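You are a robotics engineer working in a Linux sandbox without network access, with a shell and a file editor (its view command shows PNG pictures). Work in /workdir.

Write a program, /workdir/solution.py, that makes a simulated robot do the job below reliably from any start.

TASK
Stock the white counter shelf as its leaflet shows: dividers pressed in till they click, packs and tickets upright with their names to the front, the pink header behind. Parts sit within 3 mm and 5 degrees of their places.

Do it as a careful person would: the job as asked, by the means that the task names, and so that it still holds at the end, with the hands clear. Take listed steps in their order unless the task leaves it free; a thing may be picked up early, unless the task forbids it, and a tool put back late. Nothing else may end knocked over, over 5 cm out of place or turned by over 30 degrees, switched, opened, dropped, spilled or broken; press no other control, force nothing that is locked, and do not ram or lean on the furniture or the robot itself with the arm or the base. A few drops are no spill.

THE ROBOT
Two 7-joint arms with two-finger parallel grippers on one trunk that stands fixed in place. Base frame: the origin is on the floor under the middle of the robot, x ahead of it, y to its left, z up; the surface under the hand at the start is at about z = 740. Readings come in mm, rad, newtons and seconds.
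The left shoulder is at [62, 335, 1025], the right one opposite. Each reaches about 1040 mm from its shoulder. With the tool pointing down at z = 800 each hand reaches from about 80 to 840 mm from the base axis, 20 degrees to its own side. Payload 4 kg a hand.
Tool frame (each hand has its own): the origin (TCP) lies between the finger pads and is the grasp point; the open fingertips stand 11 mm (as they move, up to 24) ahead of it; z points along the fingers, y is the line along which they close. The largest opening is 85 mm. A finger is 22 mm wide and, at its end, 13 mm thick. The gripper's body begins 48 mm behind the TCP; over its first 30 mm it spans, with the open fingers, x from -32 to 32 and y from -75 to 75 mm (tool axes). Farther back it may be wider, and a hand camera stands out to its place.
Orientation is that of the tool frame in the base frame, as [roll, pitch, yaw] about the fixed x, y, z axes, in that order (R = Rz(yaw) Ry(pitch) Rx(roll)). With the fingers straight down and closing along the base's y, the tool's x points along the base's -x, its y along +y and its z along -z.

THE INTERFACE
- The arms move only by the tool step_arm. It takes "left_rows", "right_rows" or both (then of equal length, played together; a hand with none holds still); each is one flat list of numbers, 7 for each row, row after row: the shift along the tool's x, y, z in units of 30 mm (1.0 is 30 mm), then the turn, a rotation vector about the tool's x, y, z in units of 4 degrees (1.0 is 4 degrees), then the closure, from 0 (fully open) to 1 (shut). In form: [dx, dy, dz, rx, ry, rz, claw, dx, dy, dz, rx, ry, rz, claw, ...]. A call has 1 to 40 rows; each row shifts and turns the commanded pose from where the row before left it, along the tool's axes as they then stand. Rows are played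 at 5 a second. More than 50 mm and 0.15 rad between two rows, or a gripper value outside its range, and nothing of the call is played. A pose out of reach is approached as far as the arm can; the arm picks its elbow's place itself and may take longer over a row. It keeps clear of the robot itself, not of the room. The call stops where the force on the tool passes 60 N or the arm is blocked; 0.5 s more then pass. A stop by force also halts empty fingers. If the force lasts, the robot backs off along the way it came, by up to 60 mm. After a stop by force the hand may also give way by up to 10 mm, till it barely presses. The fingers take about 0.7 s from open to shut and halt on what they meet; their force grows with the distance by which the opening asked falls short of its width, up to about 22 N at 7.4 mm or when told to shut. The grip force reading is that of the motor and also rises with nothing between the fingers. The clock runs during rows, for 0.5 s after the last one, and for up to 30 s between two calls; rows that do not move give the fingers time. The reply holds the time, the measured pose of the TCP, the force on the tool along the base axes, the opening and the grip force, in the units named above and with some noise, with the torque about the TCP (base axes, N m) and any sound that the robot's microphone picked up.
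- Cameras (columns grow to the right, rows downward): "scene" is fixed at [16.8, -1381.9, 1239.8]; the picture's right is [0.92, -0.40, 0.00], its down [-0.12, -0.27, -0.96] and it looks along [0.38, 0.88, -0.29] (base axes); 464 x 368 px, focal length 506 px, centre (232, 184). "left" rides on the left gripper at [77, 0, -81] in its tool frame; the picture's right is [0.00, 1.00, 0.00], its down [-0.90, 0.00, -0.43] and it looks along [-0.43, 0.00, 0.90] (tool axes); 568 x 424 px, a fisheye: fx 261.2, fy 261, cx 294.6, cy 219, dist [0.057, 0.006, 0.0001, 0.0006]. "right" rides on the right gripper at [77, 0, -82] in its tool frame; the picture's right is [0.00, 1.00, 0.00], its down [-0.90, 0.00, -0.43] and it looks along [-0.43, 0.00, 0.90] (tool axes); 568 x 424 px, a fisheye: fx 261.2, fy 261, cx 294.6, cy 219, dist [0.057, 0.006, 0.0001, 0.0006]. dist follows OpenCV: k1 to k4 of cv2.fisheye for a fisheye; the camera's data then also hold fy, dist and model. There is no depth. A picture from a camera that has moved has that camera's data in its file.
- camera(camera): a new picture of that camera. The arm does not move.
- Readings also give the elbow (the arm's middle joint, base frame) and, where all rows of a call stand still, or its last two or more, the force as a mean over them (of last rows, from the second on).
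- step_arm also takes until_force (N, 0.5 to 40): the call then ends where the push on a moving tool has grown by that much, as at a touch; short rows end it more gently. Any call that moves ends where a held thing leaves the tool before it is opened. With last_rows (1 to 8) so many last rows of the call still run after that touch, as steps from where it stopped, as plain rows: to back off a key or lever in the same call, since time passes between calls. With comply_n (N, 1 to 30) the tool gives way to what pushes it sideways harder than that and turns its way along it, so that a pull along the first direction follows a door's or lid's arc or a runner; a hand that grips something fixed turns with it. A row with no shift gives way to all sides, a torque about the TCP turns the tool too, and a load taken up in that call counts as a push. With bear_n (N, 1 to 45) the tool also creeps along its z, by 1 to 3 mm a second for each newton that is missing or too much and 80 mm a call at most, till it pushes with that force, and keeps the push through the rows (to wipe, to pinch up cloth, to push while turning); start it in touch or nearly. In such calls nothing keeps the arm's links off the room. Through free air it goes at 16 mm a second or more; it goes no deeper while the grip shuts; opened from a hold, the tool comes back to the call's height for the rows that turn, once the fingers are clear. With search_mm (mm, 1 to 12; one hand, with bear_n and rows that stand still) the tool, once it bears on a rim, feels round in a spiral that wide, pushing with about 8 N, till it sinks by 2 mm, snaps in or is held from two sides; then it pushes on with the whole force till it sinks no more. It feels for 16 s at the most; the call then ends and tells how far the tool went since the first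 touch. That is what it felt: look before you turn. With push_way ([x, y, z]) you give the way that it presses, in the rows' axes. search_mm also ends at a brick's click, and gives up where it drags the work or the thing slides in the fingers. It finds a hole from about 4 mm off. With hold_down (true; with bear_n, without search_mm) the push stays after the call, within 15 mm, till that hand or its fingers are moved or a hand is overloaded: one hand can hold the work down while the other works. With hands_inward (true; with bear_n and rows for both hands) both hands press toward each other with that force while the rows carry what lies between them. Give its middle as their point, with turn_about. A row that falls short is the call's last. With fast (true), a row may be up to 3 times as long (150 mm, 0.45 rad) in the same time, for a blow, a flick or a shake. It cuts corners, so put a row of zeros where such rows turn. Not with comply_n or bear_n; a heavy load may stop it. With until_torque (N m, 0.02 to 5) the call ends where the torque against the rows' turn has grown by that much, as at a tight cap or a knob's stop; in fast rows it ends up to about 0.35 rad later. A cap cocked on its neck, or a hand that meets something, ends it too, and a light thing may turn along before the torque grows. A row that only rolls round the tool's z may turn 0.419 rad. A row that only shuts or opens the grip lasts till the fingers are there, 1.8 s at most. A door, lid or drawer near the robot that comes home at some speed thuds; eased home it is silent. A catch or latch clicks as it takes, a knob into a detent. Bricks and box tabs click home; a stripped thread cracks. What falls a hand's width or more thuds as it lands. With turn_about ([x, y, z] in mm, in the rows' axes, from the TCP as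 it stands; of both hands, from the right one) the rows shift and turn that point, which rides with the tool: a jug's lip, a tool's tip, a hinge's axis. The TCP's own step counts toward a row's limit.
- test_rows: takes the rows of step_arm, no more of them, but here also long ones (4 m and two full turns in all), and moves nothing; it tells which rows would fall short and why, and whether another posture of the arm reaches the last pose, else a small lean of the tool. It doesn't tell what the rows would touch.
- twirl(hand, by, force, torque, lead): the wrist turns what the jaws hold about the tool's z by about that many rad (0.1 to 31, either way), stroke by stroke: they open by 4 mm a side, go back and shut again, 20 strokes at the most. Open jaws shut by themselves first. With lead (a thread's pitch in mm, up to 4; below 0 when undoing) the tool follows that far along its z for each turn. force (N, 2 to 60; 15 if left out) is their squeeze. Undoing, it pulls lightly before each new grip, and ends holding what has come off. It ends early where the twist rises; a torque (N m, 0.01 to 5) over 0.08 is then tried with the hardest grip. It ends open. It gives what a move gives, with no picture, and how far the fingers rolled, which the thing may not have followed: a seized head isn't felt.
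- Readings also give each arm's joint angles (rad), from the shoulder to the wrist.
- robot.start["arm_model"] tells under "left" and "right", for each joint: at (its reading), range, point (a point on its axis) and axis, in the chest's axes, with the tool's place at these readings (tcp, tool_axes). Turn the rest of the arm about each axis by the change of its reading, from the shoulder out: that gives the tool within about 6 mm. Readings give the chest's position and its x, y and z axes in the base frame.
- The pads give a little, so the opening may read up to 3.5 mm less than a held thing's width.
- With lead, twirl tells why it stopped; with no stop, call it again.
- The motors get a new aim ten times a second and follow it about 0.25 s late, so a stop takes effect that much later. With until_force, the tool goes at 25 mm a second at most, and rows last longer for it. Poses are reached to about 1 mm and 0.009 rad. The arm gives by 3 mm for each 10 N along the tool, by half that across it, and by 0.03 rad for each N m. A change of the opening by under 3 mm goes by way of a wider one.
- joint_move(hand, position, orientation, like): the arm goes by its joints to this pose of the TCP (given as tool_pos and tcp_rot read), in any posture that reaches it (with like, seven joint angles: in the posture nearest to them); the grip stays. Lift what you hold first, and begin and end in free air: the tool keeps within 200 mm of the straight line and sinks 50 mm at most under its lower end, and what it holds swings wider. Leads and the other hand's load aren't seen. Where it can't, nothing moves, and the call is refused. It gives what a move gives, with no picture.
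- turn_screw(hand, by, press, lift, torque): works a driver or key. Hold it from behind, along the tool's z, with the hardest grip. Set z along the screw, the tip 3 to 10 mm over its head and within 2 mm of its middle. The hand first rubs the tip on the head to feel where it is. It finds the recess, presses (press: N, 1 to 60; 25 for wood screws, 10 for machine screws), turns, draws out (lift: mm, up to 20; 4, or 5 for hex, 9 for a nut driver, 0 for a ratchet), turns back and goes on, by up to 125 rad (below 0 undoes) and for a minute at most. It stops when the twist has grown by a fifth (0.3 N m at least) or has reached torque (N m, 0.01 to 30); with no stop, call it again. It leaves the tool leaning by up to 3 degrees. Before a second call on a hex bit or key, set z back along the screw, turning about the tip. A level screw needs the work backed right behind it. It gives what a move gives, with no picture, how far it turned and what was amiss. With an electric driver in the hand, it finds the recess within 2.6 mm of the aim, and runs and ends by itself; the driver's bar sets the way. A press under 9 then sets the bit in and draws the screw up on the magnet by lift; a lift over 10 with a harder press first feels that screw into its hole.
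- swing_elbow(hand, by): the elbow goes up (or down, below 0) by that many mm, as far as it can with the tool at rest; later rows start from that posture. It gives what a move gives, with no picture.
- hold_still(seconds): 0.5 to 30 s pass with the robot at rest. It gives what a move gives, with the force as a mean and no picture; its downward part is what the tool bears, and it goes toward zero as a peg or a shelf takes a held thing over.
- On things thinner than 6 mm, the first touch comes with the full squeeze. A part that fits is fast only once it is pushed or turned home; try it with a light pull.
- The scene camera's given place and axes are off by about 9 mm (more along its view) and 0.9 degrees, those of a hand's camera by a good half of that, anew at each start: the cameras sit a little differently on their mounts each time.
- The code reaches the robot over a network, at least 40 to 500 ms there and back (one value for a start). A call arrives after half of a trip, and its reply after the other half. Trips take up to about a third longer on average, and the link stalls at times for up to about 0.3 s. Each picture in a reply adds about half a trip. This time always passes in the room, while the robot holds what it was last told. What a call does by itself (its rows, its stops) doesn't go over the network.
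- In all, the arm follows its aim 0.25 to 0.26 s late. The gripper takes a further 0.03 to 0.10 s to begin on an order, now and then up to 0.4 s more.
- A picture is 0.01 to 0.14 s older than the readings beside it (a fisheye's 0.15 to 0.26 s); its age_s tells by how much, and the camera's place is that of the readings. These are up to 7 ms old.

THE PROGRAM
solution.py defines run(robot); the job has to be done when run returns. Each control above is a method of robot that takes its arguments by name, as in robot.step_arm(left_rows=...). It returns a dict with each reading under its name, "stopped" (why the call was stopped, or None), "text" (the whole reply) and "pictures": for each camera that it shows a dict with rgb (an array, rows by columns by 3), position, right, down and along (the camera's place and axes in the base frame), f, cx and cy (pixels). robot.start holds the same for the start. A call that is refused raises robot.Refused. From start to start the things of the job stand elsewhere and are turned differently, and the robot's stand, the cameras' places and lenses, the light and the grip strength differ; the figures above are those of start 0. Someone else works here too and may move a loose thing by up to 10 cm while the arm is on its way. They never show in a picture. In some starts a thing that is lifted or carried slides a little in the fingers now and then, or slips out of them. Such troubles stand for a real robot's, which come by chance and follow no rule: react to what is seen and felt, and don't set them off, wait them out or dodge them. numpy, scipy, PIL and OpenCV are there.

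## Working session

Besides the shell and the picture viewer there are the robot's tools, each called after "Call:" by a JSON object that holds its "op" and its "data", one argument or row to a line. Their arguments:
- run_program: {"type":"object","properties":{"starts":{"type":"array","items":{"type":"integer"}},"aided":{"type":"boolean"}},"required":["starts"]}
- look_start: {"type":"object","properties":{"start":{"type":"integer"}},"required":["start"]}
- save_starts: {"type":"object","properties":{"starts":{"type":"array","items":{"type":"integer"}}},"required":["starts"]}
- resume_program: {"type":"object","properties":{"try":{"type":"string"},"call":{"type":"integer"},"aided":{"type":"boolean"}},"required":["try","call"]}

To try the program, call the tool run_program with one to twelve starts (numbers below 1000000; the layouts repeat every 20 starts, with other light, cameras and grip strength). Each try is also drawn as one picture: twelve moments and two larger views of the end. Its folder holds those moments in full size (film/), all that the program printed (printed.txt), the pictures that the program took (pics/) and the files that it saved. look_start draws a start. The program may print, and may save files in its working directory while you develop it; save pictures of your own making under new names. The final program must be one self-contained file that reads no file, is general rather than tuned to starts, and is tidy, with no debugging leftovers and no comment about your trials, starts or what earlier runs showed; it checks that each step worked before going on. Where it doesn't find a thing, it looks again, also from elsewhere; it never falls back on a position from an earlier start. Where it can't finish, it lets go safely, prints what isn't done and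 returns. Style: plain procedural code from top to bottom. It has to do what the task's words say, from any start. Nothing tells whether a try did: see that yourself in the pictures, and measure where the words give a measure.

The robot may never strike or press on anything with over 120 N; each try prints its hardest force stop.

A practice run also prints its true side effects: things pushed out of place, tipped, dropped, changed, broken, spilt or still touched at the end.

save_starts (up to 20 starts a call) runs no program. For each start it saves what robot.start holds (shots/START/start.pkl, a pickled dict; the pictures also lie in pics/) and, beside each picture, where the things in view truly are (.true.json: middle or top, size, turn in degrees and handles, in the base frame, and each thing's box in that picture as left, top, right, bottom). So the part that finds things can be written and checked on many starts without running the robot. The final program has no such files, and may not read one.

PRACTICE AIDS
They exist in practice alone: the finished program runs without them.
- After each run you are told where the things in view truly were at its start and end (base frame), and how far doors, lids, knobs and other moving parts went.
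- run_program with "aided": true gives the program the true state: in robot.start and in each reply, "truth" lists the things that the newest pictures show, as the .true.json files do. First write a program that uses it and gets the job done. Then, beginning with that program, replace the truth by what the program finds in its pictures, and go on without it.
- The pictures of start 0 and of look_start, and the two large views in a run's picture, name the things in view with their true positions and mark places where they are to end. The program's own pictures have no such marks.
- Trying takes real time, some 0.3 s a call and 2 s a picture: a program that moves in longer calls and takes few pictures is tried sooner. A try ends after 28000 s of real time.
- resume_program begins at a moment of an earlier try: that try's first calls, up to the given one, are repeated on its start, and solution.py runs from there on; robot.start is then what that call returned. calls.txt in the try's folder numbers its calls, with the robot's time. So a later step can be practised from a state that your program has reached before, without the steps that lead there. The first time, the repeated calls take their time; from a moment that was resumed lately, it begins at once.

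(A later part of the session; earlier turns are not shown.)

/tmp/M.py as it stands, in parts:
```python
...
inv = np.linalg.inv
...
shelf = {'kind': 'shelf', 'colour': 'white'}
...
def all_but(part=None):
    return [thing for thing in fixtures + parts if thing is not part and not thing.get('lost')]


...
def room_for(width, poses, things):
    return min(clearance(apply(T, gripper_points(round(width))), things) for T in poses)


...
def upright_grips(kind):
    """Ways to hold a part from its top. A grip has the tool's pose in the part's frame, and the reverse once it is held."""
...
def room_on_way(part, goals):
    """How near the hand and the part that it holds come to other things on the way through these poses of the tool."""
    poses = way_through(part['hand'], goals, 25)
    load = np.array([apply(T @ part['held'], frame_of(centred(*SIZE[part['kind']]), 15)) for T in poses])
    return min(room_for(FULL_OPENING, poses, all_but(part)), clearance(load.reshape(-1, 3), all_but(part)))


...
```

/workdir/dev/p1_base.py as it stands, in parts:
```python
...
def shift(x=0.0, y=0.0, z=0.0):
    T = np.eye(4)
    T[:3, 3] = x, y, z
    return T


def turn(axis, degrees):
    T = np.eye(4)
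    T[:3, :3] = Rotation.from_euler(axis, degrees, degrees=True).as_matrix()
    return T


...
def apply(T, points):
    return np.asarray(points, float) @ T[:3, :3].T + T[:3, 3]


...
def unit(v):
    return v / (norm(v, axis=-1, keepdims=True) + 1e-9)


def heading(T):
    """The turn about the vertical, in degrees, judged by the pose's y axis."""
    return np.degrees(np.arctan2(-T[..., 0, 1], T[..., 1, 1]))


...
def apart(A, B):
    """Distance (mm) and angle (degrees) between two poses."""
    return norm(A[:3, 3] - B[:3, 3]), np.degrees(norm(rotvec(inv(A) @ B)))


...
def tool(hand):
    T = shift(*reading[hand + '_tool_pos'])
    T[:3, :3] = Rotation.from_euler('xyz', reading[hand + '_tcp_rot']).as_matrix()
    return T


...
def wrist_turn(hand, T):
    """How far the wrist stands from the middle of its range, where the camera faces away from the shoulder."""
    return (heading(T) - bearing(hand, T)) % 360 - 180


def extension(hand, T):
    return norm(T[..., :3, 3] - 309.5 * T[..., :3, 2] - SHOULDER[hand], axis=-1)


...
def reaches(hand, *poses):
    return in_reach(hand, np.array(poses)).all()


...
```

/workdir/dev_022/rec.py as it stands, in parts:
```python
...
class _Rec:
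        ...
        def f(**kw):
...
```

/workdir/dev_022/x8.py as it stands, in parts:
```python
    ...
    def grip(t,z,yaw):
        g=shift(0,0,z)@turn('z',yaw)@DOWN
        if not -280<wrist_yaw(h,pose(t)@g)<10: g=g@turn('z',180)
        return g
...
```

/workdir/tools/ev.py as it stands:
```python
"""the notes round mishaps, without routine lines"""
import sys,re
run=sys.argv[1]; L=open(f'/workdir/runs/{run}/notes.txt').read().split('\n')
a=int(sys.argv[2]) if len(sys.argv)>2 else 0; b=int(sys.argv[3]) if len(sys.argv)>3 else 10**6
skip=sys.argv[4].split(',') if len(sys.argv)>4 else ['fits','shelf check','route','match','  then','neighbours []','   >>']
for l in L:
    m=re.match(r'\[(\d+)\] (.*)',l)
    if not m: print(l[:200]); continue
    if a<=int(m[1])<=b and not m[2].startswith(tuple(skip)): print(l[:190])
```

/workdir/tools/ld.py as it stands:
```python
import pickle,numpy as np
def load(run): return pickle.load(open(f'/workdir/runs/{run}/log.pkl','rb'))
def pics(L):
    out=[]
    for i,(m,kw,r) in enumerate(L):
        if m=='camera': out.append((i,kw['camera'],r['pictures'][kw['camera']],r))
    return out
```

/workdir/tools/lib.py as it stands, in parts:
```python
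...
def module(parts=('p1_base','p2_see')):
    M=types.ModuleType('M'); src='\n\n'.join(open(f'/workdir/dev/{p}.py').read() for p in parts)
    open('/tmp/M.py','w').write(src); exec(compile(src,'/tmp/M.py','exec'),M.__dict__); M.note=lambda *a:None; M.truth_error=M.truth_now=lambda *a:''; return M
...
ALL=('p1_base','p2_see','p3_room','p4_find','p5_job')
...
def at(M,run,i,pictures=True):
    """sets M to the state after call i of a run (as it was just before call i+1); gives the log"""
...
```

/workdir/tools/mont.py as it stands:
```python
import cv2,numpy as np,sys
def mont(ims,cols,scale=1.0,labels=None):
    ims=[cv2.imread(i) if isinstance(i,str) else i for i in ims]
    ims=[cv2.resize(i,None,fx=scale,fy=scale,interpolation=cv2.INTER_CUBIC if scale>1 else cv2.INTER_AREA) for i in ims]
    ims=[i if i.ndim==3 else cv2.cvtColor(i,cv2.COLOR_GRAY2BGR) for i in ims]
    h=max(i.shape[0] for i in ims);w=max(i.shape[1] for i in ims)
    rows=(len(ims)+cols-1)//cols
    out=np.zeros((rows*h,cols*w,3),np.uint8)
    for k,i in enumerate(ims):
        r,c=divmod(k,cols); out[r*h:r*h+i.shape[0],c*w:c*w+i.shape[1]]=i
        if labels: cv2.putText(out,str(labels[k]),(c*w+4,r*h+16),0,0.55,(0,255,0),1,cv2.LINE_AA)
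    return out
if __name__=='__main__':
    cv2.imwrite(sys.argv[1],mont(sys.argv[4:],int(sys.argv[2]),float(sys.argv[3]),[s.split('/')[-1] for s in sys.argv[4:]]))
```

```bash
cd /workdir/tools; python ev.py 025_start79 395 520; echo; python ev.py 025_start79 780 1100
```

```text
[398] closed white pack right [0.45, 0.4, 0.17] 43.5 [0.2, 0.1, -0.1]
[398] PRACTICE DROP white pack 17 [370.69, 42.21, 815.78]
[399] MISHAP practice drop
[400] DROPPED white pack [355.37, 37.17, 815.75] 0.1 NOW [444.0, 59.0, 762.0] yaw 42.0 tilt 90
[411] neighbours [('white ticket', np.float64(0.93), [0.4, 0.1]), ('black ticket', np.float64(0.7), [2.3, 0.5]), ('yellow ticket', np.float64(0.99), [0.1, 0.2])]
[411] again white pack [443.25, 58.68, 762.0] 42.17 90.0 0.93 T[0.8, 0.0, 0.3] y-0 t90
[420] white on white [375.43, -57.2, 795.75] -89.04 0.22
[420] again white pack [443.08, 58.48, 762.0] 42.27 90.0 0.87 T[1.0, 0.0, 0.2] y-0 t90
[424] hover white pack [0.09, 0.0, -1.02] -0.0 0.74 T[0.9, 0.0, 1.2] y-0 t90
[426] closed white pack left [0.41, 0.08, 0.2] 71.2 [0.8, 0.1, -1.0]
[427] MISHAP the hands cannot pass the white pack
[437] set down True [0.08, -0.0, -0.17] T[1.4, -0.0, 0.3] y-0 t90
[452] again white pack [424.35, 78.54, 762.0] 12.41 90.0 0.89 T[0.7, 0.0, -0.3] y-0 t90
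[456] hover white pack [0.35, 0.0, -1.72] 0.0 0.82 T[0.4, 0.0, 1.4] y-0 t90
[460] closed white pack left [0.06, -0.7, 0.41] 71.3 [0.7, 0.5, 0.0]
[461] MISHAP the hands cannot pass the white pack
[471] set down True [0.48, 3.75, 0.17] T[0.4, 2.0, 0.1] y-0 t90
[486] again white pack [424.06, 78.33, 762.0] 12.73 90.0 0.92 T[0.1, 0.0, -0.7] y-1 t90
[490] hover white pack [0.06, 0.0, -1.53] 0.0 0.85 T[0.0, 0.0, 0.9] y-1 t90
[492] closed white pack left [-0.65, -0.14, 0.0] 71.2 [-0.6, -0.1, 0.7]
[496] meeting [420.0, -20.0, 890.0] 0 [-18.0, 0.0, 38.0] 42.01 -40.61
[503] closed white pack right [-0.46, -0.07, -0.34] 43.8 [-0.6, 0.2, 0.8]
[515] set down True [-0.17, -0.04, 0.29] T[-0.6, -0.1, 0.2] y0 t0


[784] measure white pack [-0.56, -1.22, 0.0] [0.0, 0.0, -0.1] 0.88 TRUE T[-0.7, -0.9, 0.2] y-0 t0
[784] measure yellow pack [-0.88, -0.45, 0.0] [0.0, 0.0, 0.49] 0.93 TRUE T[-1.4, -0.1, 0.2] y1 t0
[784] measure blue pack [-0.38, -0.17, 0.0] [0.0, 0.0, -0.74] 0.94 TRUE T[-1.0, 0.5, 0.2] y-0 t0
[784] measure black pack [-0.58, -0.24, 0.0] [0.0, 0.0, 0.3] 0.76 TRUE T[-0.2, -0.1, 0.2] y-0 t0
[784] measure white pack [0.59, -0.78, 0.0] [0.0, 0.0, -0.41] 0.84 TRUE T[-0.1, -0.1, 0.2] y-0 t0
[784] measure yellow pack [0.14, 1.03, 0.0] [0.0, 0.0, 0.71] 0.77 TRUE T[0.3, 1.6, 0.2] y1 t0
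[784] measure blue pack [-0.06, -4.97, 0.0] [0.0, 0.0, -0.64] 0.93 TRUE T[-0.9, -4.7, 0.2] y-0 t0
[784] measure black pack [-0.62, -0.77, 0.0] [0.0, 0.0, 1.31] 0.8 TRUE T[-0.8, 0.1, 0.2] y1 t0
[784] measure pink header [0.36, -3.39, -0.19] [6.38, 0.0, 0.01] 0.37 TRUE T[0.8, 0.1, 8.0] y-0 t5
[784] measure white ticket [-0.13, 0.15, -0.0] [-1.04, -0.0, -0.01] 0.9100000262260437 TRUE T[-0.5, 0.8, 0.0] y-0 t0
[784] measure blue ticket [0.27, 0.12, -0.0] [-0.61, -0.0, -0.13] 0.949999988079071 TRUE T[-0.0, 0.1, 0.0] y-0 t0
[784] measure black ticket [0.2, -0.58, -0.0] [0.81, 0.0, 0.6] 0.9399999976158142 TRUE T[-0.8, -0.2, 0.0] y-0 t0
[784] measure yellow ticket [-0.01, 0.33, -0.0] [-0.83, -0.0, 0.2] 0.9300000071525574 TRUE T[-0.3, 0.5, 0.0] y-0 t0
[788] measure blue pack [0.07, -5.18, 0.0] [0.0, 0.0, -0.2] 0.91 TRUE T[-0.9, -4.7, 0.2] y-0 t0
[797] dragged blue pack [6.79, 0.6, 0.0] [-0.0, -0.62, -0.38] [5.8, -0.2, 0.0] [-1.0, 0.0, 3.7] NOW [461.0, -249.0, 796.0] yaw -86.0 tilt 0
[802] measure blue pack [0.81, 1.25, 0.0] [0.0, 0.0, -0.45] 0.77 TRUE T[0.6, 1.2, 0.2] y-0 t0
[806] measure pink header [-0.23, -0.29, -0.0] [-0.62, -0.0, -0.43] 0.44999998807907104 TRUE T[0.7, 0.2, 8.0] y-0 t5
[814] measure white pack [-0.43, -1.13, 0.0] [0.0, 0.0, 0.12] 0.92 TRUE T[-0.8, -0.9, 0.2] y-0 t0
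[814] measure yellow pack [-1.16, -0.49, 0.0] [0.0, 0.0, 0.8] 0.89 TRUE T[-1.5, -0.1, 0.2] y1 t0
[814] measure blue pack [-0.32, 0.23, 0.0] [0.0, 0.0, -0.54] 0.97 TRUE T[-1.2, 0.6, 0.2] y-0 t0
[814] measure black pack [-0.5, 0.0, 0.0] [0.0, 0.0, 0.08] 0.79 TRUE T[-0.3, 0.0, 0.2] y-0 t0
[814] measure white pack [0.67, -0.66, 0.0] [0.0, 0.0, -0.24] 0.87 TRUE T[-0.2, -0.1, 0.2] y-0 t0
[814] measure yellow pack [0.15, 1.1, 0.0] [0.0, 0.0, 0.55] 0.79 TRUE T[0.2, 1.6, 0.2] y1 t0
[814] measure blue pack [0.53, 1.24, 0.0] [0.0, 0.0, -0.47] 0.83 TRUE T[0.5, 1.3, 0.2] y-0 t0
[814] measure black pack [-0.57, 0.37, 0.0] [0.0, 0.0, 1.46] 0.72 TRUE T[-0.9, 0.2, 0.2] y1 t0
[814] measure pink header [0.42, -0.95, -0.01] [1.72, 0.0, -0.04] 0.33 TRUE T[0.7, 0.2, 8.0] y-0 t5
[814] measure white ticket [0.07, 0.44, -0.0] [-0.29, -0.0, -0.2] 0.9100000262260437 TRUE T[-0.6, 0.8, 0.0] y-0 t0
[814] measure blue ticket [0.42, 0.66, -0.0] [0.05, 0.0, 0.26] 0.9399999976158142 TRUE T[-0.1, 0.2, 0.0] y-0 t0
[814] measure black ticket [0.22, -0.34, -0.0] [0.96, 0.0, 0.59] 0.9200000166893005 TRUE T[-0.8, -0.1, 0.0] y-0 t0
[814] measure yellow ticket [0.1, 0.24, -0.01] [-1.61, -0.0, 0.16] 0.8999999761581421 TRUE T[-0.4, 0.5, 0.0] y-0 t0
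[818] measure pink header [-0.12, -0.32, -0.0] [-0.3, -0.0, -0.39] 0.3700000047683716 TRUE T[0.5, 0.2, 8.0] y-0 t5
[818] MISHAP the pink header is not seen in its place
[828] again pink header [552.32, -196.11, 854.06] -85.64 5.36 0.89 T[-1.1, 0.8, 0.0] y-0 t5
[832] hover pink header [-0.19, 1.09, 0.01] -0.43 0.8 T[-0.9, -0.3, 0.0] y0 t5
[835] closed pink header right [0.04, 0.15, -0.55] 4.0 [-1.7, -0.1, 0.1]
[835] PRACTICE DROP pink header 7 [553.15, -195.86, 897.02]
[836] MISHAP practice drop
[837] DROPPED pink header [554.85, -195.95, 900.65] 0.0 NOW [520.0, -198.0, 833.0] yaw -87.0 tilt 90
[847] again pink header [519.94, -198.29, 837.03] 91.41 95.02 0.9 T[-0.3, -4.0, 0.3] y2 t90
[852] hover pink header [1.73, -0.01, -0.07] 0.02 0.66 T[-2.0, -4.0, 0.4] y2 t90
[854] closed pink header left [-0.5, 0.96, 2.85] 62.5 [-0.6, 1.1, 2.0]
[855] MISHAP the part slipped out of the fingers
[856] DROPPED pink header [429.51, -35.95, 848.59] 0.0 NOW [482.0, -133.0, 834.0] yaw -87.0 tilt 90
[871] again pink header [482.7, -133.94, 833.93] -83.04 88.5 0.84 T[-1.0, 0.1, 0.7] y-4 t90
[880] again pink header [482.55, -133.48, 833.46] -74.79 88.65 0.91 T[-0.5, 0.5, 0.5] y-12 t90
[884] hover pink header [-2.15, 0.01, 0.22] 0.0 0.89 T[1.6, 0.5, 0.3] y-12 t90
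[887] closed pink header left [0.06, 0.14, 5.09] 62.3 [-1.1, 1.4, 9.8]
[892] meeting [420.0, -20.0, 890.0] 0 [0.0, 0.0, 24.0] 40.1 -40.18
[896] closed pink header right [0.38, -0.08, 0.6] 4.0 [0.8, -0.1, -0.9]
[911] mouth pink header 0 0 15.1 [0.42, 0.13, 15.1] [-0.5, 0.1, 1.0] T[1.5, 0.1, 15.0] y-0 t1
[916] mouth pink header 0 -1 14.6 [0.09, -0.77, 14.61] [-0.4, 0.6, 0.0] T[1.4, -0.9, 14.0] y-0 t1
[920] mouth pink header 0 1 14.2 [-1.2, 0.55, 14.2] [-2.9, 2.6, 2.0] T[-0.5, 0.3, 14.0] y-0 t1
[927] mouth pink header 1.2 0 13.9 [1.26, -0.03, 13.91] [0.7, 0.6, -0.6] T[2.5, 0.1, 14.0] y1 t1
[934] mouth pink header -1.2 0 13.0 [-2.16, 0.19, 13.0] [0.3, 1.0, 0.5] T[-0.5, 0.3, 13.0] y-0 t1
[943] measure pink header [0.19, -0.33, -0.0] [-0.44, -0.0, -0.03] 0.95 TRUE T[-0.2, 0.3, 0.0] y-0 t0
[951] measure white pack [-0.09, -1.16, 0.0] [0.0, 0.0, 0.01] 0.93 TRUE T[-0.7, -0.8, 0.2] y-0 t0
[951] measure yellow pack [-0.36, -3.86, 0.0] [0.0, 0.0, 0.57] 0.73 TRUE T[-1.6, -4.1, 0.2] y-0 t0
[951] measure blue pack [-0.36, 0.26, 0.0] [0.0, 0.0, -0.59] 0.93 TRUE T[-1.0, 0.5, 0.2] y-0 t0
[951] measure black pack [-0.52, 0.29, 0.0] [0.0, 0.0, 0.84] 0.72 TRUE T[-0.2, -0.0, 0.2] y-0 t0
[951] measure white pack [0.7, -0.66, 0.0] [0.0, 0.0, -0.32] 0.84 TRUE T[-0.0, 0.0, 0.2] y-0 t0
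[951] measure yellow pack [-0.34, 6.19, 0.0] [0.0, 0.0, -6.79] 0.49 TRUE T[-1.1, 8.8, 0.2] y1 t0
[951] measure blue pack [0.41, 1.29, 0.0] [0.0, 0.0, -0.93] 0.82 TRUE T[0.6, 1.2, 0.2] y-0 t0
[951] measure black pack [0.0, 0.0, 0.0] [0.0, 0.0, 0.0] 0.0 TRUE T[-0.7, 0.2, 0.2] y1 t0
[951] measure pink header [-0.56, 3.22, 0.36] [4.24, 0.0, 0.14] 0.96 TRUE T[-0.2, 0.3, 0.0] y-0 t0
[951] measure white ticket [0.01, 0.3, -0.0] [-1.07, -0.0, 0.03] 0.8899999856948853 TRUE T[-0.5, 0.9, 0.0] y-0 t0
[951] measure blue ticket [0.4, 0.25, -0.0] [-0.91, -0.0, 0.12] 0.9100000262260437 TRUE T[0.0, 0.2, 0.0] y-0 t0
[951] measure black ticket [0.39, -0.48, -0.0] [1.08, 0.0, 0.64] 0.9300000071525574 TRUE T[-0.7, -0.1, 0.0] y-0 t0
[951] measure yellow ticket [-0.05, 0.54, -0.0] [-0.9, -0.0, 0.1] 0.8999999761581421 TRUE T[-0.2, 0.5, 0.0] y-0 t0
[955] measure yellow pack [-0.54, -3.94, 0.0] [0.0, 0.0, -0.45] 0.81 TRUE T[-1.9, -3.9, 0.2] y-0 t0
[965] dragged yellow pack [5.35, -0.21, 0.0] [0.15, 0.52, -0.18] [4.9, -0.5, 0.2] [-1.5, 0.4, 4.1] NOW [510.0, -148.0, 796.0] yaw -86.0 tilt 0
[970] measure yellow pack [-0.31, 0.33, 0.0] [0.0, 0.0, -0.1] 0.83 TRUE T[-1.7, 1.3, 0.2] y-0 t0
[974] measure yellow pack [0.44, 2.35, 0.0] [0.0, 0.0, 0.31] 0.37 TRUE T[-1.4, 9.1, 0.2] y1 t0
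[974] MISHAP the yellow pack is not seen in its place
[984] again yellow pack [460.41, -153.09, 795.75] -85.24 0.0 0.8 T[-1.0, 0.7, 0.2] y0 t0
[991] dragged yellow pack [-10.68, -1.17, 0.0] [0.99, 0.49, -0.18] [-11.1, -1.3, 0.0] [0.4, -0.6, 2.1] NOW [450.0, -154.0, 796.0] yaw -86.0 tilt 0
[996] measure yellow pack [1.01, -2.6, 0.0] [0.0, 0.0, 0.19] 0.82 TRUE T[-0.2, -2.0, 0.2] y-0 t0
[1001] dragged yellow pack [3.59, 1.47, 0.0] [0.01, 0.77, -0.08] [3.7, 1.2, -0.2] [-1.4, -0.5, 3.4] NOW [453.0, -153.0, 796.0] yaw -86.0 tilt 0
[1006] measure yellow pack [0.72, 0.23, 0.0] [0.0, 0.0, -0.12] 0.81 TRUE T[-1.1, 0.1, 0.2] y-0 t0
[1010] measure black pack [0.77, -0.22, 0.0] [0.0, 0.0, 0.34] 0.77 TRUE T[-0.7, 0.6, 0.2] y1 t0
[1014] measure pink header [0.23, -0.26, -0.0] [-0.77, 0.0, -0.01] 0.8700000047683716 TRUE T[-0.4, 0.3, 0.0] y-0 t0
[1015] END real 3762.44 cpu 302.68 sim 2911.4
```

```bash
cd /workdir/tools; python ev.py 025_start79 640 783 "fits,shelf check,route,match,neighbours [],   >>"; cat t37.py; cat t47.py
```

```text
[642] hover pink header [-0.14, -0.22, 0.0] 0.0 0.98 T[-0.4, 0.3, 0.0] y-0 t0
[647] closed pink header right [0.14, -0.22, -0.6] 3.8 [0.5, -1.1, 0.9]
[648] MISHAP the part slipped out of the fingers
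[649] DROPPED pink header [365.62, -345.5, 815.7] 0.1 NOW [347.0, -442.0, 742.0] yaw -87.0 tilt 90
[660] again pink header [346.48, -442.94, 742.69] -81.72 87.22 0.95 T[-0.9, 0.7, 0.5] y-5 t90
[669] again pink header [346.68, -442.3, 741.93] -95.67 89.01 0.9 T[-0.3, -0.1, 0.3] y9 t90
[672] hover pink header [0.11, 0.0, 0.12] -0.0 1.0 T[-0.4, -0.1, 0.2] y9 t90
[675] closed pink header right [-0.48, 0.12, 5.2] 62.2 [-1.2, 0.1, 13.6]
[683] set down True [1.4, 0.07, 0.54] T[0.7, 0.0, 0.5] y9 t90
[694] again pink header [322.6, -293.68, 741.51] 95.55 92.01 0.92 T[-0.7, -0.5, -0.6] y-3 t90
[698] hover pink header [-2.29, 0.01, -0.37] 0.0 0.99 T[1.6, -0.5, -0.2] y-3 t90
[700] closed pink header left [-1.67, 0.33, 6.02] 61.9 [-1.0, 1.7, 7.3]
[707] meeting [420.0, -20.0, 890.0] 0 [0.0, 0.0, 38.0] -139.84 -38.8
[715] closed pink header right [1.27, -0.75, -0.58] 4.3 [0.2, -0.8, 0.0]
[732] mouth pink header 0 0 15.38 [0.31, 0.36, 15.38] [-0.1, 0.4, 1.3] T[3.1, -0.1, 15.0] y-0 t0
[732]   then 15.38 [0.31, 0.36, 15.38] T[3.1, -0.1, 15.0] y-0 t0
[739] mouth pink header 0 -1 15.48 [-1.41, -0.54, 15.48] [-0.8, 0.5, -0.4] T[1.0, -0.9, 16.0] y-0 t0
[739]   then 15.48 [-1.41, -0.54, 15.48] T[1.0, -0.9, 16.0] y-0 t0
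[746] mouth pink header 0 1 16.18 [-0.85, 1.37, 16.18] [-0.3, 0.4, 0.6] T[2.2, 1.0, 16.0] y-0 t0
[746]   then 16.18 [-0.85, 1.37, 16.18] T[2.2, 1.0, 16.0] y-0 t0
[750] mouth pink header 1.2 0 14.28 [0.84, -0.33, 14.28] [0.0, -0.7, 0.9] T[4.1, -0.1, 14.0] y1 t1
[750]   then 14.28 [0.84, -0.33, 14.28] T[4.1, -0.1, 14.0] y1 t1
[760] mouth pink header -1.2 0 12.58 [-1.46, 0.1, 12.58] [-0.5, 0.3, 1.2] T[2.1, 0.0, 13.0] y-0 t2
[760]   then 12.58 [-1.46, 0.1, 12.58] T[2.1, 0.0, 13.0] y-0 t2
[769] measure pink header [-0.2, -0.05, -0.0] [0.37, 0.0, -0.52] 0.49 TRUE T[0.8, 0.1, 8.0] y-0 t5
[769] PRACTICE TURN blue pack
[775] dragged blue pack [-4.49, -0.31, -0.0] [0.66, 0.04, -0.38] [-3.7, -0.2, -0.1] [1.6, 0.6, 2.8] NOW [456.0, -249.0, 796.0] yaw -86.0 tilt 0

"""offline: measure_at_seat again for each recorded measure"""
from lib import *
import re,time,ast
M=module(ALL);N=[];M.note=lambda *a:N.append(a)
def measures(run,word):
    seen={}
    for l in open(f'/workdir/runs/{run}/notes.txt'):
        m=re.match(r'\[(\d+)\] measure (\w+ \w+) (\[.*?\]) (\[.*?\]) (\S+) TRUE T(\[.*?\])?',l)
        if m and re.search(word,m[2]):
            i=int(m[1]);L=at(M,run,i)
            cams=[j for j in range(i-9,i+1) if L[j][0]=='camera']
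            full=sum(x.startswith('[%d] measure'%i) for x in open(f'/workdir/runs/{run}/notes.txt'))>3
            cams=cams[-4 if full else -2:];V=views(M,L,cams[0],i)
            c=[p for p in M.parts if M.name(p)==m[2] and p['place'] and M.is_in_shelf(p)]
            if not c: continue
            if full:
                k=seen.get((i,m[2]),0);seen[(i,m[2])]=k+1;p=c[min(k,len(c)-1)]
            else: p=min(c,key=lambda p:np.linalg.norm(p['pose'][0,3]-35-V[0]['tool'][0,3]))
            seat=M.nearest_seat(p)
            tr=[t for v in V for t in (v['truth'] or []) if p['kind'] in t['name'] and p['colour'] in t['name']]
            if not tr: continue
            t=min(tr,key=lambda t:np.linalg.norm(t['centre']-seat[:3,3]))
            yield i,p,V,full,seat,M.apply(M.inv(seat),t['centre']),t,float(m[5])
if __name__=='__main__':
  E=[]
  for run in sys.argv[2:]:
    for i,p,V,full,seat,true,t,q0 in measures(run,sys.argv[1]):
        pose,q=M.measure_at_seat(p,V);off=(M.inv(seat)@pose)[:3,3];e=(off-true)[:2];E.append(np.r_[e,q])
        if p['kind']=='pack':
            if abs(e).max()>1.7 or q<0.55: print(run,i,M.name(p),full,off.round(1),'true',true.round(1),'%.2f %.2f'%(q,q0),N[-2][1].round(2),flush=True)
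        else:
            known=M.lettering(p['face'])[2:-2,2:-2];r=[]
            for v in M.showing(p,pose,V):
                s=M.lettering(M.face_tones(p['kind'],v,pose[None])[0]);r.append((round(float(cv2.matchTemplate(s,known,cv2.TM_CCOEFF_NORMED).max()),2),round(float(s[2:-2,2:-2].std()/known.std()),2)))
            print(run[4:],i,M.name(p),int(full),e.round(1),t['yaw'],'%.2f'%q,r,flush=True)
  E=np.array(E);print(len(E),E.mean(0),E.std(0))
from lib import *
M=module(ALL);run=sys.argv[1];a,b=int(sys.argv[2]),int(sys.argv[3])
L=at(M,run,a);print([(M.name(p),p['pose'][:3,3].round(1).tolist(),round(M.heading(p['pose']))) for p in M.parts if not p['done']])
for i in range(a,b+1):
    m,kw,r=L[i]
    if m=='camera': print(i,'camera');continue
    h='left' if 'left_rows' in kw or kw.get('hand')=='left' else 'right'
    if h+'_tool_pos' in r:
        M.reading.update(r);T=M.tool(h)
        print(i,m,h,len(kw.get(h+'_rows',[]))//7,r[h+'_tool_pos'],'hd %.0f tilt %.0f wt %.0f ext %.0f'%(M.heading(T),180-M.tilt(T),M.wrist_turn(h,T),M.extension(h,T)),np.round(r[h+'_joint angles'],2),r[h+'_ft_force'],(r['stopped'] or '')[:60], r['t'])
    else: print(i,m,str(r)[:200])
```

```bash
cd /workdir/runs; grep -H "measure pink header" 02[2-5]*/notes.txt | sed 's/\/notes.txt//' | awk '{print}' | python3 -c "
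import sys,re
for l in sys.stdin:
    m=re.match(r'(\S+):\[(\d+)\] measure pink header (\[.*?\]) (\[.*?\]) (\S+) TRUE (.*)',l)
    print(m[1][4:],m[2],'%.2f'%float(m[5]),m[6], end=' | ')
"; echo; echo; grep -H "mouth pink header" 02[2-5]*/notes.txt | sed 's/\/notes.txt//' | cut -c5-170
```

```text
start13 493 0.94 T[1.0, 0.2, 0.0] y0 t0 | start13 501 0.32 T[1.1, -1.0, 0.0] y0 t0 | start13 505 0.93 T[1.1, 0.2, 0.0] y0 t0 | start14 823 0.95 T[-0.1, 0.4, 0.0] y-0 t0 | start14 835 0.69 T[0.0, -0.1, 0.0] y-0 t0 | start15 1050 0.91 T[-0.4, -1.1, 0.0] y-0 t0 | start15 1058 0.96 T[-0.5, -0.7, 0.0] y-0 t0 | start17 590 0.85 T[-1.1, 0.1, 0.0] y-0 t0 | start17 655 0.88 T[-1.1, 0.1, 0.0] y-0 t0 | start18 661 0.92 T[0.1, 0.2, 0.0] y-0 t0 | start18 669 0.58 T[0.0, 0.8, 0.0] y-0 t0 | start2 856 0.97 T[0.6, -0.3, 0.0] y-0 t0 | start2 868 0.97 T[0.5, -0.0, 0.0] y-0 t0 | start5 778 0.92 T[0.7, 0.9, 0.0] y-1 t0 | start5 790 0.64 T[0.7, 0.2, 0.0] y-0 t0 | start8 777 0.95 T[-0.8, 0.1, 0.0] y-0 t0 | start8 799 0.94 T[-0.7, 0.3, 0.0] y-0 t0 | start10 419 0.98 T[-0.6, -0.4, 0.0] y-0 t0 | start10 427 0.99 T[-0.2, -0.4, 0.0] y-1 t0 | start12 353 0.97 T[0.3, -1.3, 0.0] y-0 t0 | start12 361 0.92 T[0.5, -1.6, 0.0] y-0 t0 | start15 456 0.88 T[-0.4, -1.0, 0.0] y-0 t0 | start15 464 0.94 T[-0.5, -0.7, 0.0] y-0 t0 | start19 476 0.95 T[0.6, 0.0, 0.0] y-0 t0 | start19 484 0.87 T[0.5, 0.6, 0.0] y-0 t0 | start3 438 0.71 T[-0.3, 0.9, 0.0] y-0 t0 | start3 446 0.15 T[-0.4, 1.0, 0.0] y-0 t0 | start3 450 0.70 T[-0.2, 0.8, 0.0] y-0 t0 | start6 434 0.96 T[-0.3, -0.4, 0.0] y0 t0 | start6 442 0.98 T[-0.2, -0.2, 0.0] y0 t0 | start60 527 0.93 T[-0.3, -0.1, 0.0] y0 t0 | start60 535 0.93 T[-0.7, 0.5, 0.0] y0 t0 | start61 532 0.94 T[0.1, -1.5, 0.0] y-0 t0 | start61 540 0.47 T[-0.3, -0.6, 0.0] y-0 t0 | start62 484 0.97 T[-0.6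, -0.3, 0.0] y-0 t0 | start62 492 0.22 T[-0.6, -0.4, 0.0] y-0 t0 | start62 496 0.97 T[-0.5, -0.4, 0.0] y-0 t0 | start63 552 0.97 T[-0.3, -1.4, 0.0] y-0 t0 | start63 564 0.50 T[-0.3, -1.4, 0.0] y-0 t0 | start64 579 0.97 T[0.1, -1.3, 0.0] y0 t0 | start64 606 0.97 T[0.4, -0.7, 0.0] y0 t0 | start65 584 0.95 T[-0.3, -1.1, 0.0] y0 t0 | start65 592 0.52 T[-0.3, -0.8, 0.0] y0 t0 | start66 531 0.96 T[0.5, 0.3, 0.0] y0 t0 | start66 539 0.97 T[0.4, 0.6, 0.0] y0 t0 | start67 600 0.89 T[-0.1, 0.2, 0.0] y-0 t0 | start67 623 0.43 T[-0.1, 0.2, 0.0] y-0 t0 | start68 538 0.88 T[1.1, -0.9, 0.0] y-0 t0 | start68 546 0.98 T[1.1, -0.0, 0.0] y-0 t0 | start69 549 0.92 T[-0.9, -0.6, 0.0] y-0 t0 | start69 576 0.85 T[-0.7, -0.5, 0.0] y-0 t0 | start70 548 0.89 T[-1.6, -0.3, 0.0] y0 t0 | start70 563 0.72 T[-1.6, -0.3, 0.0] y0 t0 | start70 581 0.90 T[-1.6, -0.1, 0.0] y1 t0 | start70 589 0.63 T[-1.6, -0.1, 0.0] y1 t0 | start70 601 0.96 T[-1.5, -0.3, 0.0] y1 t0 | start71 647 0.89 T[0.0, -1.8, 0.0] y-0 t0 | start71 661 0.73 T[0.1, -0.9, 0.0] y-1 t0 | start71 716 0.71 T[0.1, -0.8, 0.0] y-1 t0 | start71 728 0.69 T[0.2, -0.9, 0.0] y-1 t0 | start73 607 0.92 T[0.2, -0.8, 0.0] y0 t0 | start73 623 0.97 T[0.2, -0.8, 0.0] y0 t0 | start73 651 0.97 T[0.1, -0.8, 0.0] y0 t0 | start73 663 0.98 T[0.2, -0.6, 0.0] y0 t0 | start74 618 0.98 T[0.0, 0.8, 0.0] y-0 t0 | start74 633 0.64 T[0.8, 1.7, 0.0] y-1 t0 | start74 662 0.72 T[0.2, 0.8, 0.0] y-0 t0 | start74 674 0.65 T[0.4, 1.7, 0.0] y-0 t0 | start76 607 0.97 T[-0.9, -0.3, 0.0] y-0 t0 | start76 622 0.84 T[-0.9, -0.3, 0.0] y-0 t0 | start76 649 0.81 T[-0.3, 1.1, 0.0] y-0 t0 | start76 672 0.63 T[-0.4, -0.2, 0.0] y-0 t0 | start77 747 0.89 T[0.6, -0.5, 0.0] y-0 t0 | start77 762 0.98 T[0.6, -0.5, 0.0] y-0 t0 | start77 793 0.98 T[0.5, -0.3, 0.0] y-0 t0 | start77 805 0.85 T[0.8,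 -0.2, 0.0] y0 t0 | start78 580 0.98 T[0.1, -1.0, 0.0] y-0 t0 | start78 595 0.69 T[0.1, -1.0, 0.0] y-0 t0 | start78 635 0.65 T[-0.1, -0.7, 0.0] y-0 t0 | start78 647 0.79 T[0.0, -0.7, 0.0] y-0 t0 | start79 769 0.49 T[0.8, 0.1, 8.0] y-0 t5 | start79 784 0.37 T[0.8, 0.1, 8.0] y-0 t5 | start79 806 0.45 T[0.7, 0.2, 8.0] y-0 t5 | start79 814 0.33 T[0.7, 0.2, 8.0] y-0 t5 | start79 818 0.37 T[0.5, 0.2, 8.0] y-0 t5 | start79 943 0.95 T[-0.2, 0.3, 0.0] y-0 t0 | start79 951 0.96 T[-0.2, 0.3, 0.0] y-0 t0 | start79 1014 0.87 T[-0.4, 0.3, 0.0] y-0 t0 | 

start13:[487] mouth pink header 0 0 -0.0 [0.09, -0.39, -0.0] [0.2, 0.5, 0.6] T[1.0, 0.1, 0.0] y0 t0
start14:[817] mouth pink header 0 0 -0.7 [-0.53, -0.54, -0.7] [-0.8, 0.4, 0.7] T[-0.1, 0.4, 0.0] y-0 t0
start15:[1035] mouth pink header 0 0 15.6 [0.84, 1.92, 15.6] [-0.6, -0.1, -0.4] T[0.3, 2.0, 16.0] y-0 t0
start15:[1044] mouth pink header 0 -1 -0.2 [0.04, -0.57, -0.2] [0.2, -0.2, 0.9] T[-0.3, -1.1, 0.0] y-0 t0
start17:[581] mouth pink header 0 0 0.19 [0.13, -0.07, 0.19] [-0.8, -0.5, 0.3] T[-1.1, 0.1, 0.0] y-0 t0
start18:[655] mouth pink header 0 0 -0.2 [-0.25, 0.08, -0.2] [-0.6, 0.0, 0.7] T[0.3, 0.0, 0.0] y-0 t0
start2:[593] mouth pink header 0 0 14.69 [-0.28, 0.02, 14.76] [0.8, 0.4, 0.0] T[41.4, -0.7, 16.0] y-0 t0
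start2:[598] mouth pink header 0 -1 14.49 [-0.18, -1.31, 14.56] [-0.6, 0.5, 0.6] T[40.7, 1.4, 16.0] y-0 t0
start2:[605] mouth pink header 0 1 15.19 [0.05, 0.92, 15.46] [-0.7, 0.0, -0.5] T[41.4, -0.7, 16.0] y-0 t0
start2:[612] mouth pink header 1.2 0 14.59 [1.43, -0.39, 14.57] [-0.5, -0.8, 0.6] T[39.5, 0.6, 16.0] y-0 t0
start2:[619] mouth pink header -1.2 0 14.49 [-1.04, -0.33, 14.47] [-0.9, 0.5, 0.7] T[41.5, 0.3, 16.0] y-0 t1
start2:[626] mouth pink header 0 0 14.49 [-0.0, 0.02, 14.56] [-0.8, 1.5, 0.2] T[40.4, -0.5, 16.0] y-0 t0
start2:[632] mouth pink header 0 2 15.29 [0.66, 2.2, 15.46] [-0.9, 0.1, 1.7] T[40.1, -2.5, 16.0] y-0 t0
start2:[637] mouth pink header 0 -2 14.29 [-0.09, -1.53, 14.03] [0.4, 0.5, 0.0] T[40.7, 1.4, 15.0] y-0 t1
start2:[644] mouth pink header 2.4 0 14.69 [2.29, -0.51, 14.86] [0.3, -0.6, 1.2] T[38.5, 0.7, 16.0] y-0 t0
start2:[651] mouth pink header -2.4 0 14.49 [-2.2, -0.55, 14.18] [-0.3, -0.4, 0.0] T[43.5, 0.0, 15.0] y-0 t1
start2:[655] mouth pink header 0 3.2 14.99 [-0.25, 3.1, 15.26] [0.8, 0.3, 1.2] T[41.1, -2.7, 16.0] y-0 t0
start2:[662] mouth pink header 0 -3.2 15.19 [-0.45, -2.97, 15.65] [0.2, 0.2, 0.5] T[41.9, 3.3, 16.0] y-0 t0
start2:[668] mouth pink header 0 0 14.69 [-0.4, -0.36, 14.67] [1.3, 0.8, 0.0] T[41.5, 0.3, 16.0] y-0 t1
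start2:[672] mouth pink header 0 -1 14.59 [0.36, -1.38, 14.57] [1.3, -0.2, 0.2] T[40.7, 1.4, 16.0] y-0 t1
start2:[679] mouth pink header 0 1 14.99 [0.09, 0.96, 15.4] [-0.4, 0.0, -0.1] T[41.4, -0.7, 16.0] y-0 t0
start2:[684] mouth pink header 1.2 0 14.49 [0.54, 0.08, 14.42] [-1.7, 0.9, 0.1] T[40.5, 0.5, 16.0] y-0 t1
start2:[691] mouth pink header -1.2 0 14.39 [-0.92, -0.12, 14.32] [-0.4, -0.9, 0.7] T[41.5, 0.3, 15.0] y-0 t1
start2:[698] mouth pink header 0 0 14.69 [-0.03, -0.73, 14.86] [0.8, 0.4, 0.5] T[40.7, 1.4, 16.0] y1 t0
start2:[705] mouth pink header 0 2 15.39 [0.21, 1.96, 15.56] [-0.5, -0.5, 0.8] T[40.2, -1.5, 16.0] y1 t0
start2:[712] mouth pink header 0 -2 14.49 [0.09, -1.26, 14.42] [0.0, 0.0, 1.4] T[40.7, 1.4, 16.0] y1 t1
start2:[719] mouth pink header 2.4 0 14.49 [2.05, -0.23, 14.42] [0.0, -0.4, 1.0] T[38.4, -0.2, 15.0] y-0 t1
start2:[726] mouth pink header -2.4 0 14.49 [-2.06, -0.17, 14.32] [-0.4, 0.0, 1.1] T[43.5, 0.0, 15.0] y-0 t1
start2:[733] mouth pink header 0 3.2 15.49 [0.04, 3.55, 15.66] [0.1, -0.2, 1.7] T[40.9, -3.6, 16.0] y-0 t0
start2:[739] mouth pink header 0 -3.2 14.79 [-0.54, -3.17, 15.15] [-0.3, 0.4, 0.5] T[41.9, 3.3, 16.0] y-0 t0
start2:[847] mouth pink header 0 0 0.16 [0.04, -0.52, 0.16] [-1.4, -0.3, 0.1] T[0.9, -0.5, 0.0] y-0 t0
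start5:[765] mouth pink header 0 0 17.1 [1.36, 1.92, 17.0] [-0.5, -0.8, 0.4] T[-1.4, -2.0, 16.0] y0 t0
start5:[772] mouth pink header 0 -1 1.0 [-0.37, -1.29, 0.9] [1.2, -0.7, 1.0] T[0.7, 0.9, 0.0] y-1 t0
start8:[768] mouth pink header 0 0 0.24 [-0.05, 0.19, 0.24] [-0.9, 0.2, 0.7] T[-0.6, -0.0, 0.0] y-0 t0
start10:[407] mouth pink header 0 0 14.4 [-0.72, 0.23, 14.4] [0.0, 0.0, -0.6] T[-0.1, 0.1, 15.0] y-1 t0
start10:[413] mouth pink header 0 -1 -0.1 [-0.14, -1.13, -0.1] [1.2, 0.3, 0.8] T[-0.1, -0.9, 0.0] y-1 t0
start12:[346] mouth pink header 0 0 1.88 [-0.19, -1.22, 1.88] [-1.4, -0.3, -0.3] T[0.9, -0.7, 2.0] y-0 t0
start15:[443] mouth pink header 0 0 21.5 [0.68, 0.29, 21.5] [-1.3, 0.0, 0.3] T[0.5, 0.1, 15.0] y-0 t0
start15:[450] mouth pink header 0 -1 6.5 [-1.01, -1.14, 6.5] [0.4, 0.7, 0.2] T[-0.3, -1.0, 0.0] y-0 t0
start19:[470] mouth pink header 0 0 -0.7 [-0.33, 0.01, -0.7] [0.0, 0.2, 0.7] T[0.6, 0.1, 0.0] y-0 t0
start3:[429] mouth pink header 0 0 -0.26 [-1.06, -0.07, -0.26] [-1.0, 0.5, -0.1] T[-0.0, 0.2, 0.0] y-0 t0
start6:[424] mouth pink header 0 0 15.9 [-0.87, 0.47, 15.9] [-0.2, 0.6, 0.2] T[-1.1, 0.4, 16.0] y0 t0
start6:[428] mouth pink header 0 -1 -0.0 [0.61, -0.88, -0.0] [-0.1, -0.3, -0.4] T[-0.1, -0.6, 0.0] y0 t0
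start60:[520] mouth pink header 0 0 0.1 [0.23, 0.07, 0.1] [-0.6, -0.6, 0.7] T[-0.2, -0.2, 0.0] y0 t0
start61:[526] mouth pink header 0 0 0.1 [-0.04, -0.72, 0.1] [-2.0, 0.6, -0.1] T[0.2, -0.4, 0.0] y-0 t0
start62:[478] mouth pink header 0 0 -0.1 [0.23, -0.66, -0.05] [-0.5, -0.4, 0.6] T[-0.0, -0.8, 0.0] y-0 t0
start63:[545] mouth pink header 0 0 -0.2 [0.07, -0.69, -0.2] [0.2, 0.0, -0.1] T[-0.4, -1.2, 0.0] y-0 t0
start64:[573] mouth pink header 0 0 8.5 [0.33, -1.77, 8.5] [0.5, -0.8, 0.9] T[0.5, -1.6, 0.0] y0 t0
start65:[531] mouth pink header 0 0 14.2 [0.51, -0.66, 14.2] [-0.2, -1.3, 0.3] T[0.1, -0.5, 15.0] y-1 t0
start65:[538] mouth pink header 0 -1 14.0 [0.67, -0.97, 14.0] [-0.5, 0.3, -0.4] T[0.1, -0.5, 14.0] y-1 t0
start65:[545] mouth pink header 0 1 15.7 [-1.11, 0.96, 15.7] [-0.1, 0.0, 0.2] T[-1.8, 1.6, 16.0] y-1 t0
start65:[551] mouth pink header 1.2 0 13.8 [0.97, -0.58, 13.8] [-1.9, -0.9, -0.2] T[1.1, -0.5, 14.0] y0 t0
start65:[558] mouth pink header -1.2 0 15.4 [-0.98, 0.0, 15.4] [0.1, -0.3, 1.2] T[-1.9, -0.4, 16.0] y-1 t0
start65:[563] mouth pink header 0 0 15.7 [-0.07, 0.74, 15.7] [0.3, 0.4, 1.1] T[-0.8, 0.6, 16.0] y0 t0
start65:[570] mouth pink header 0 2 15.7 [0.21, 1.63, 15.7] [-0.1, 0.1, 0.8] T[-0.8, 1.6, 16.0] y0 t0
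start65:[578] mouth pink header 0 -2 -0.2 [0.61, -1.77, -0.2] [0.4, -0.8, 0.2] T[0.1, -1.5, 0.0] y0 t0
start66:[525] mouth pink header 0 0 -0.1 [-0.02, 0.2, -0.1] [-1.5, -0.2, -0.1] T[0.6, 0.2, 0.0] y0 t0
start67:[594] mouth pink header 0 0 0.2 [-0.15, -0.08, 0.2] [-1.3, -0.9, 0.5] T[0.3, -0.3, 0.0] y-1 t0
start68:[532] mouth pink header 0 0 -0.0 [0.22, -0.33, 0.0] [0.5, -0.6, 0.7] T[1.5, 0.2, 0.0] y-0 t0
start69:[542] mouth pink header 0 0 0.0 [-0.22, -0.35, 0.0] [-0.3, 0.2, 0.5] T[-0.8, -0.7, 0.0] y-0 t0
start70:[542] mouth pink header 0 0 0.1 [0.29, -0.26, 0.1] [0.5, -0.5, 0.6] T[-0.9, -0.7, 0.0] y0 t0
start71:[634] mouth pink header 0 0 15.6 [-0.74, 0.16, 15.6] [0.9, 0.0, 0.6] T[-1.0, 0.2, 16.0] y-0 t0
start71:[640] mouth pink header 0 -1 -0.2 [-0.15, -1.42, -0.2] [0.5, -0.1, 0.8] T[0.0, -1.8, 0.0] y-0 t0
start73:[594] mouth pink header 0 0 14.5 [0.13, -0.15, 14.5] [-1.2, -0.1, 0.7] T[0.3, 0.1, 15.0] y0 t0
start73:[601] mouth pink header 0 -1 -0.3 [0.02, -0.81, -0.35] [0.3, -0.1, 1.0] T[0.3, -0.9, 0.0] y0 t0
start74:[612] mouth pink header 0 0 -0.1 [0.47, 0.09, -0.1] [1.1, -1.6, 0.9] T[0.2, 0.3, 0.0] y-0 t0
start76:[594] mouth pink header 0 0 14.3 [0.38, -0.58, 14.35] [0.7, -1.9, 2.0] T[-1.2, -0.9, 14.0] y-0 t0
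start76:[601] mouth pink header 0 -1 0.2 [0.26, -1.11, 0.2] [-0.2, 0.3, 0.5] T[-0.2, -0.9, 0.0] y-0 t0
start77:[741] mouth pink header 0 0 -0.2 [0.38, -0.31, -0.2] [0.2, -0.3, 0.3] T[0.7, -0.5, 0.0] y0 t0
start78:[574] mouth pink header 0 0 0.2 [0.0, -0.35, 0.2] [0.9, 0.4, 0.1] T[0.1, -0.9, 0.0] y-0 t0
start79:[732] mouth pink header 0 0 15.38 [0.31, 0.36, 15.38] [-0.1, 0.4, 1.3] T[3.1, -0.1, 15.0] y-0 t0
start79:[739] mouth pink header 0 -1 15.48 [-1.41, -0.54, 15.48] [-0.8, 0.5, -0.4] T[1.0, -0.9, 16.0] y-0 t0
start79:[746] mouth pink header 0 1 16.18 [-0.85, 1.37, 16.18] [-0.3, 0.4, 0.6] T[2.2, 1.0, 16.0] y-0 t0
start79:[750] mouth pink header 1.2 0 14.28 [0.84, -0.33, 14.28] [0.0, -0.7, 0.9] T[4.1, -0.1, 14.0] y1 t1
start79:[760] mouth pink header -1.2 0 12.58 [-1.46, 0.1, 12.58] [-0.5, 0.3, 1.2] T[2.1, 0.0, 13.0] y-0 t2
start79:[911] mouth pink header 0 0 15.1 [0.42, 0.13, 15.1] [-0.5, 0.1, 1.0] T[1.5, 0.1, 15.0] y-0 t1
start79:[916] mouth pink header 0 -1 14.6 [0.09, -0.77, 14.61] [-0.4, 0.6, 0.0] T[1.4, -0.9, 14.0] y-0 t1
start79:[920] mouth pink header 0 1 14.2 [-1.2, 0.55, 14.2] [-2.9, 2.6, 2.0] T[-0.5, 0.3, 14.0] y-0 t1
start79:[927] mouth pink header 1.2 0 13.9 [1.26, -0.03, 13.91] [0.7, 0.6, -0.6] T[2.5, 0.1, 14.0] y1 t1
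start79:[934] mouth pink header -1.2 0 13.0 [-2.16, 0.19, 13.0] [0.3, 1.0, 0.5] T[-0.5, 0.3, 13.0] y-0 t1
```

```bash
cd /workdir/tools; export OMP_NUM_THREADS=1; cat > t55.py <<'EOF'
from lib import *
M=module(ALL);run='025_start79'
for i in (426,460):
    L=at(M,run,i);part=[p for p in M.parts if p['hand'] or (p['colour']=='white' and p['kind']=='pack' and not p['done'])]
    print([(p['pose'][:3,3].round(),p['hand']) for p in part], M.shelf['pose'][:3,3], [f['pose'][:3,3] for f in M.fixtures if f['kind']=='leaflet'])
    L=at(M,run,i+1);print(L[i+1][0],L[i+2][0],L[i+3][0]);part=[p for p in M.parts if p['hand']][0]
    for j in range(i,i+5): print(j,L[j][0],L[j][2].get('left_tool_pos'),L[j][2].get('text','')[:0] )
    left=M.inv(part['held']);print(left.round(2)); print(M.heading(M.tool('left')),M.wrist_turn('left',M.tool('left')))
    grips = sorted(M.upright_grips(part['kind']), key=lambda grip: grip['cost'] - min(M.apart(grip['pose'], left)[0], 58))
    grips = [grip for grip in grips if np.allclose(grip['pose'][:3, 3], grips[0]['pose'][:3, 3]) and grip['cost'] == grips[0]['cost']]
    pose = M.shift(max(420, M.shelf['pose'][0, 3] - 140), -20, 740 + 110)
    part['pose']=M.tool('left')@part['held']
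    for height, azimuth in M.product((110, 150, 200), (0, -20, 20, -40, 40)):
        ways = M.apply(M.turn('z', azimuth), [[0, -1, -1], [0, 1, -1]])
        pose[2, 3], pose[:3, :3] = 740 + height, M.Rotation.align_vectors(M.unit(ways), [left[:3, 2], [0, 0, -1]])[0].as_matrix()
        stops = M.shift(z=pose[2, 3] - part['pose'][2, 3]) @ M.tool('left'), pose @ left
        print(height,azimuth,M.reaches('left',*stops),round(M.wrist_turn('left',stops[1])),round(M.extension('left',stops[1])),round(M.room_on_way(part,stops)),[(round(M.room_for(85,[pose@g['pose']],M.all_but(part))),M.reaches('right',pose@g['pose'])) for g in grips])
EOF
python t55.py
```

```text
[(array([442.,  59., 762.]), 'left')] [ 484.537 -199.465  740.   ] [array([ 609.956, -329.592,  740.   ])]
step_arm step_arm step_arm
426 step_arm [461.4, 76.5, 774.4] 
427 step_arm [438.8, -3.3, 863.2] 
428 step_arm [438.8, -3.3, 863.4] 
429 step_arm [439.8, -2.2, 880.0] 
430 step_arm [448.2, 84.0, 798.1] 
[[ 1.    0.   -0.   25.59]
 [-0.   -0.   -1.   12.4 ]
 [ 0.    1.    0.    0.  ]
 [ 0.    0.    0.    1.  ]]
-138.00182860825973 83.91642075030984
110 0 True 42 408 1 [(18, np.True_), (18, np.True_)]
110 -20 True 23 487 2 [(47, np.True_), (47, np.True_)]
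110 20 True 62 336 1 [(13, np.False_), (13, np.True_)]
110 -40 True 4 562 2 [(57, np.False_), (57, np.False_)]
110 40 True 82 288 1 [(13, np.False_), (13, np.True_)]
150 0 True 42 415 4 [(54, np.True_), (54, np.True_)]
150 -20 True 23 492 4 [(60, np.True_), (60, np.True_)]
150 20 True 62 344 4 [(51, np.False_), (51, np.True_)]
150 -40 True 4 567 4 [(60, np.True_), (60, np.True_)]
150 40 True 82 298 4 [(48, np.False_), (48, np.True_)]
200 0 True 42 429 3 [(60, np.True_), (60, np.True_)]
200 -20 True 23 504 3 [(60, np.True_), (60, np.True_)]
200 20 True 62 361 3 [(60, np.False_), (60, np.True_)]
200 -40 True 4 578 3 [(60, np.True_), (60, np.True_)]
200 40 True 82 317 3 [(60, np.False_), (60, np.True_)]
[(array([424.,  80., 762.]), 'left')] [ 484.537 -199.465  740.   ] [array([ 609.956, -329.592,  740.   ])]
step_arm step_arm step_arm
460 step_arm [449.8, 85.2, 774.6] 
461 step_arm [446.4, -15.1, 862.4] 
462 step_arm [446.3, -14.9, 862.1] 
463 step_arm [446.5, -13.8, 879.7] 
464 step_arm [449.2, 84.1, 798.4] 
[[ 1.    0.    0.   25.94]
 [ 0.   -0.   -1.   12.6 ]
 [ 0.    1.    0.    0.  ]
 [ 0.    0.    0.    1.  ]]
-167.79599896371346 54.53032024913986
110 0 True 42 408 9 [(18, np.True_), (18, np.True_)]
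110 -20 True 23 487 9 [(48, np.True_), (48, np.True_)]
110 20 True 62 336 9 [(13, np.False_), (13, np.True_)]
110 -40 True 4 563 2 [(57, np.False_), (57, np.False_)]
110 40 True 82 288 7 [(13, np.False_), (13, np.True_)]
150 0 True 42 415 10 [(54, np.True_), (54, np.True_)]
150 -20 True 23 493 10 [(60, np.True_), (60, np.True_)]
150 20 True 62 345 10 [(51, np.False_), (51, np.True_)]
150 -40 True 4 568 10 [(60, np.True_), (60, np.True_)]
150 40 True 82 298 10 [(48, np.False_), (48, np.True_)]
200 0 True 42 429 9 [(60, np.True_), (60, np.True_)]
200 -20 True 23 505 9 [(60, np.True_), (60, np.True_)]
200 20 True 62 361 9 [(60, np.False_), (60, np.True_)]
200 -40 True 4 578 9 [(60, np.True_), (60, np.True_)]
200 40 True 82 317 9 [(60, np.False_), (60, np.True_)]
```

```bash
cd /workdir/runs; grep -H "measure [a-z]* ticket" 02[2-5]*/notes.txt | sed 's/\/notes.txt//' | python3 -c "
import sys,re,collections
R=[re.match(r'(\S+):\[(\d+)\] measure (\w+) ticket (\[.*?\]) (\[.*?\]) (\S+) TRUE (.*)',l) for l in sys.stdin]
c=collections.Counter((m[1],m[2]) for m in R)
import numpy as np
q=np.array([float(m[6]) for m in R if c[m[1],m[2]]==1]);print(len(q),np.percentile(q,[0,1,2,5,10,50]))
for m in R:
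    if float(m[6])<0.7 and c[m[1],m[2]]==1: print(m[1][4:],m[2],m[3],c[m[1],m[2]],m[4],m[5],'%.2f'%float(m[6]),m[7])
q=np.array([float(m[6]) for m in R if c[m[1],m[2]]>1]);print(len(q),np.percentile(q,[0,1,2,5,10,50]))
"
```

```text
131 [0.         0.48599999 0.536      0.785      0.88       0.94      ]
start14 692 white 1 [-0.36, -0.13, -0.0] [-0.81, -0.0, -0.31] 0.48 T[-1.5, 0.1, 0.0] y-0 t0
start14 734 black 1 [-0.01, 0.03, -0.0] [-0.28, -0.0, -0.19] 0.50 T[-0.3, -0.9, 0.0] y-0 t0
start15 1058 black 1 [-0.12, 0.02, -0.0] [0.68, -0.0, 0.32] 0.00 T[-0.4, -0.5, 0.0] y-0 t0
start6 298 white 1 [-0.16, 1.89, -0.08] [-5.28, -0.01, 0.22] 0.64 T[-0.2, 5.0, 0.0] y0 t0
start73 441 blue 1 [-0.51, 0.23, -0.0] [-0.9, 0.0, -0.03] 0.67 T[0.6, -0.6, 0.0] y0 t0
start77 589 black 1 [-0.21, -2.46, -0.16] [7.57, -0.04, -0.73] 0.56 T[0.3, 0.8, 0.0] y0 t0
197 [0.         0.         0.32199999 0.47999999 0.566      0.86000001]
```

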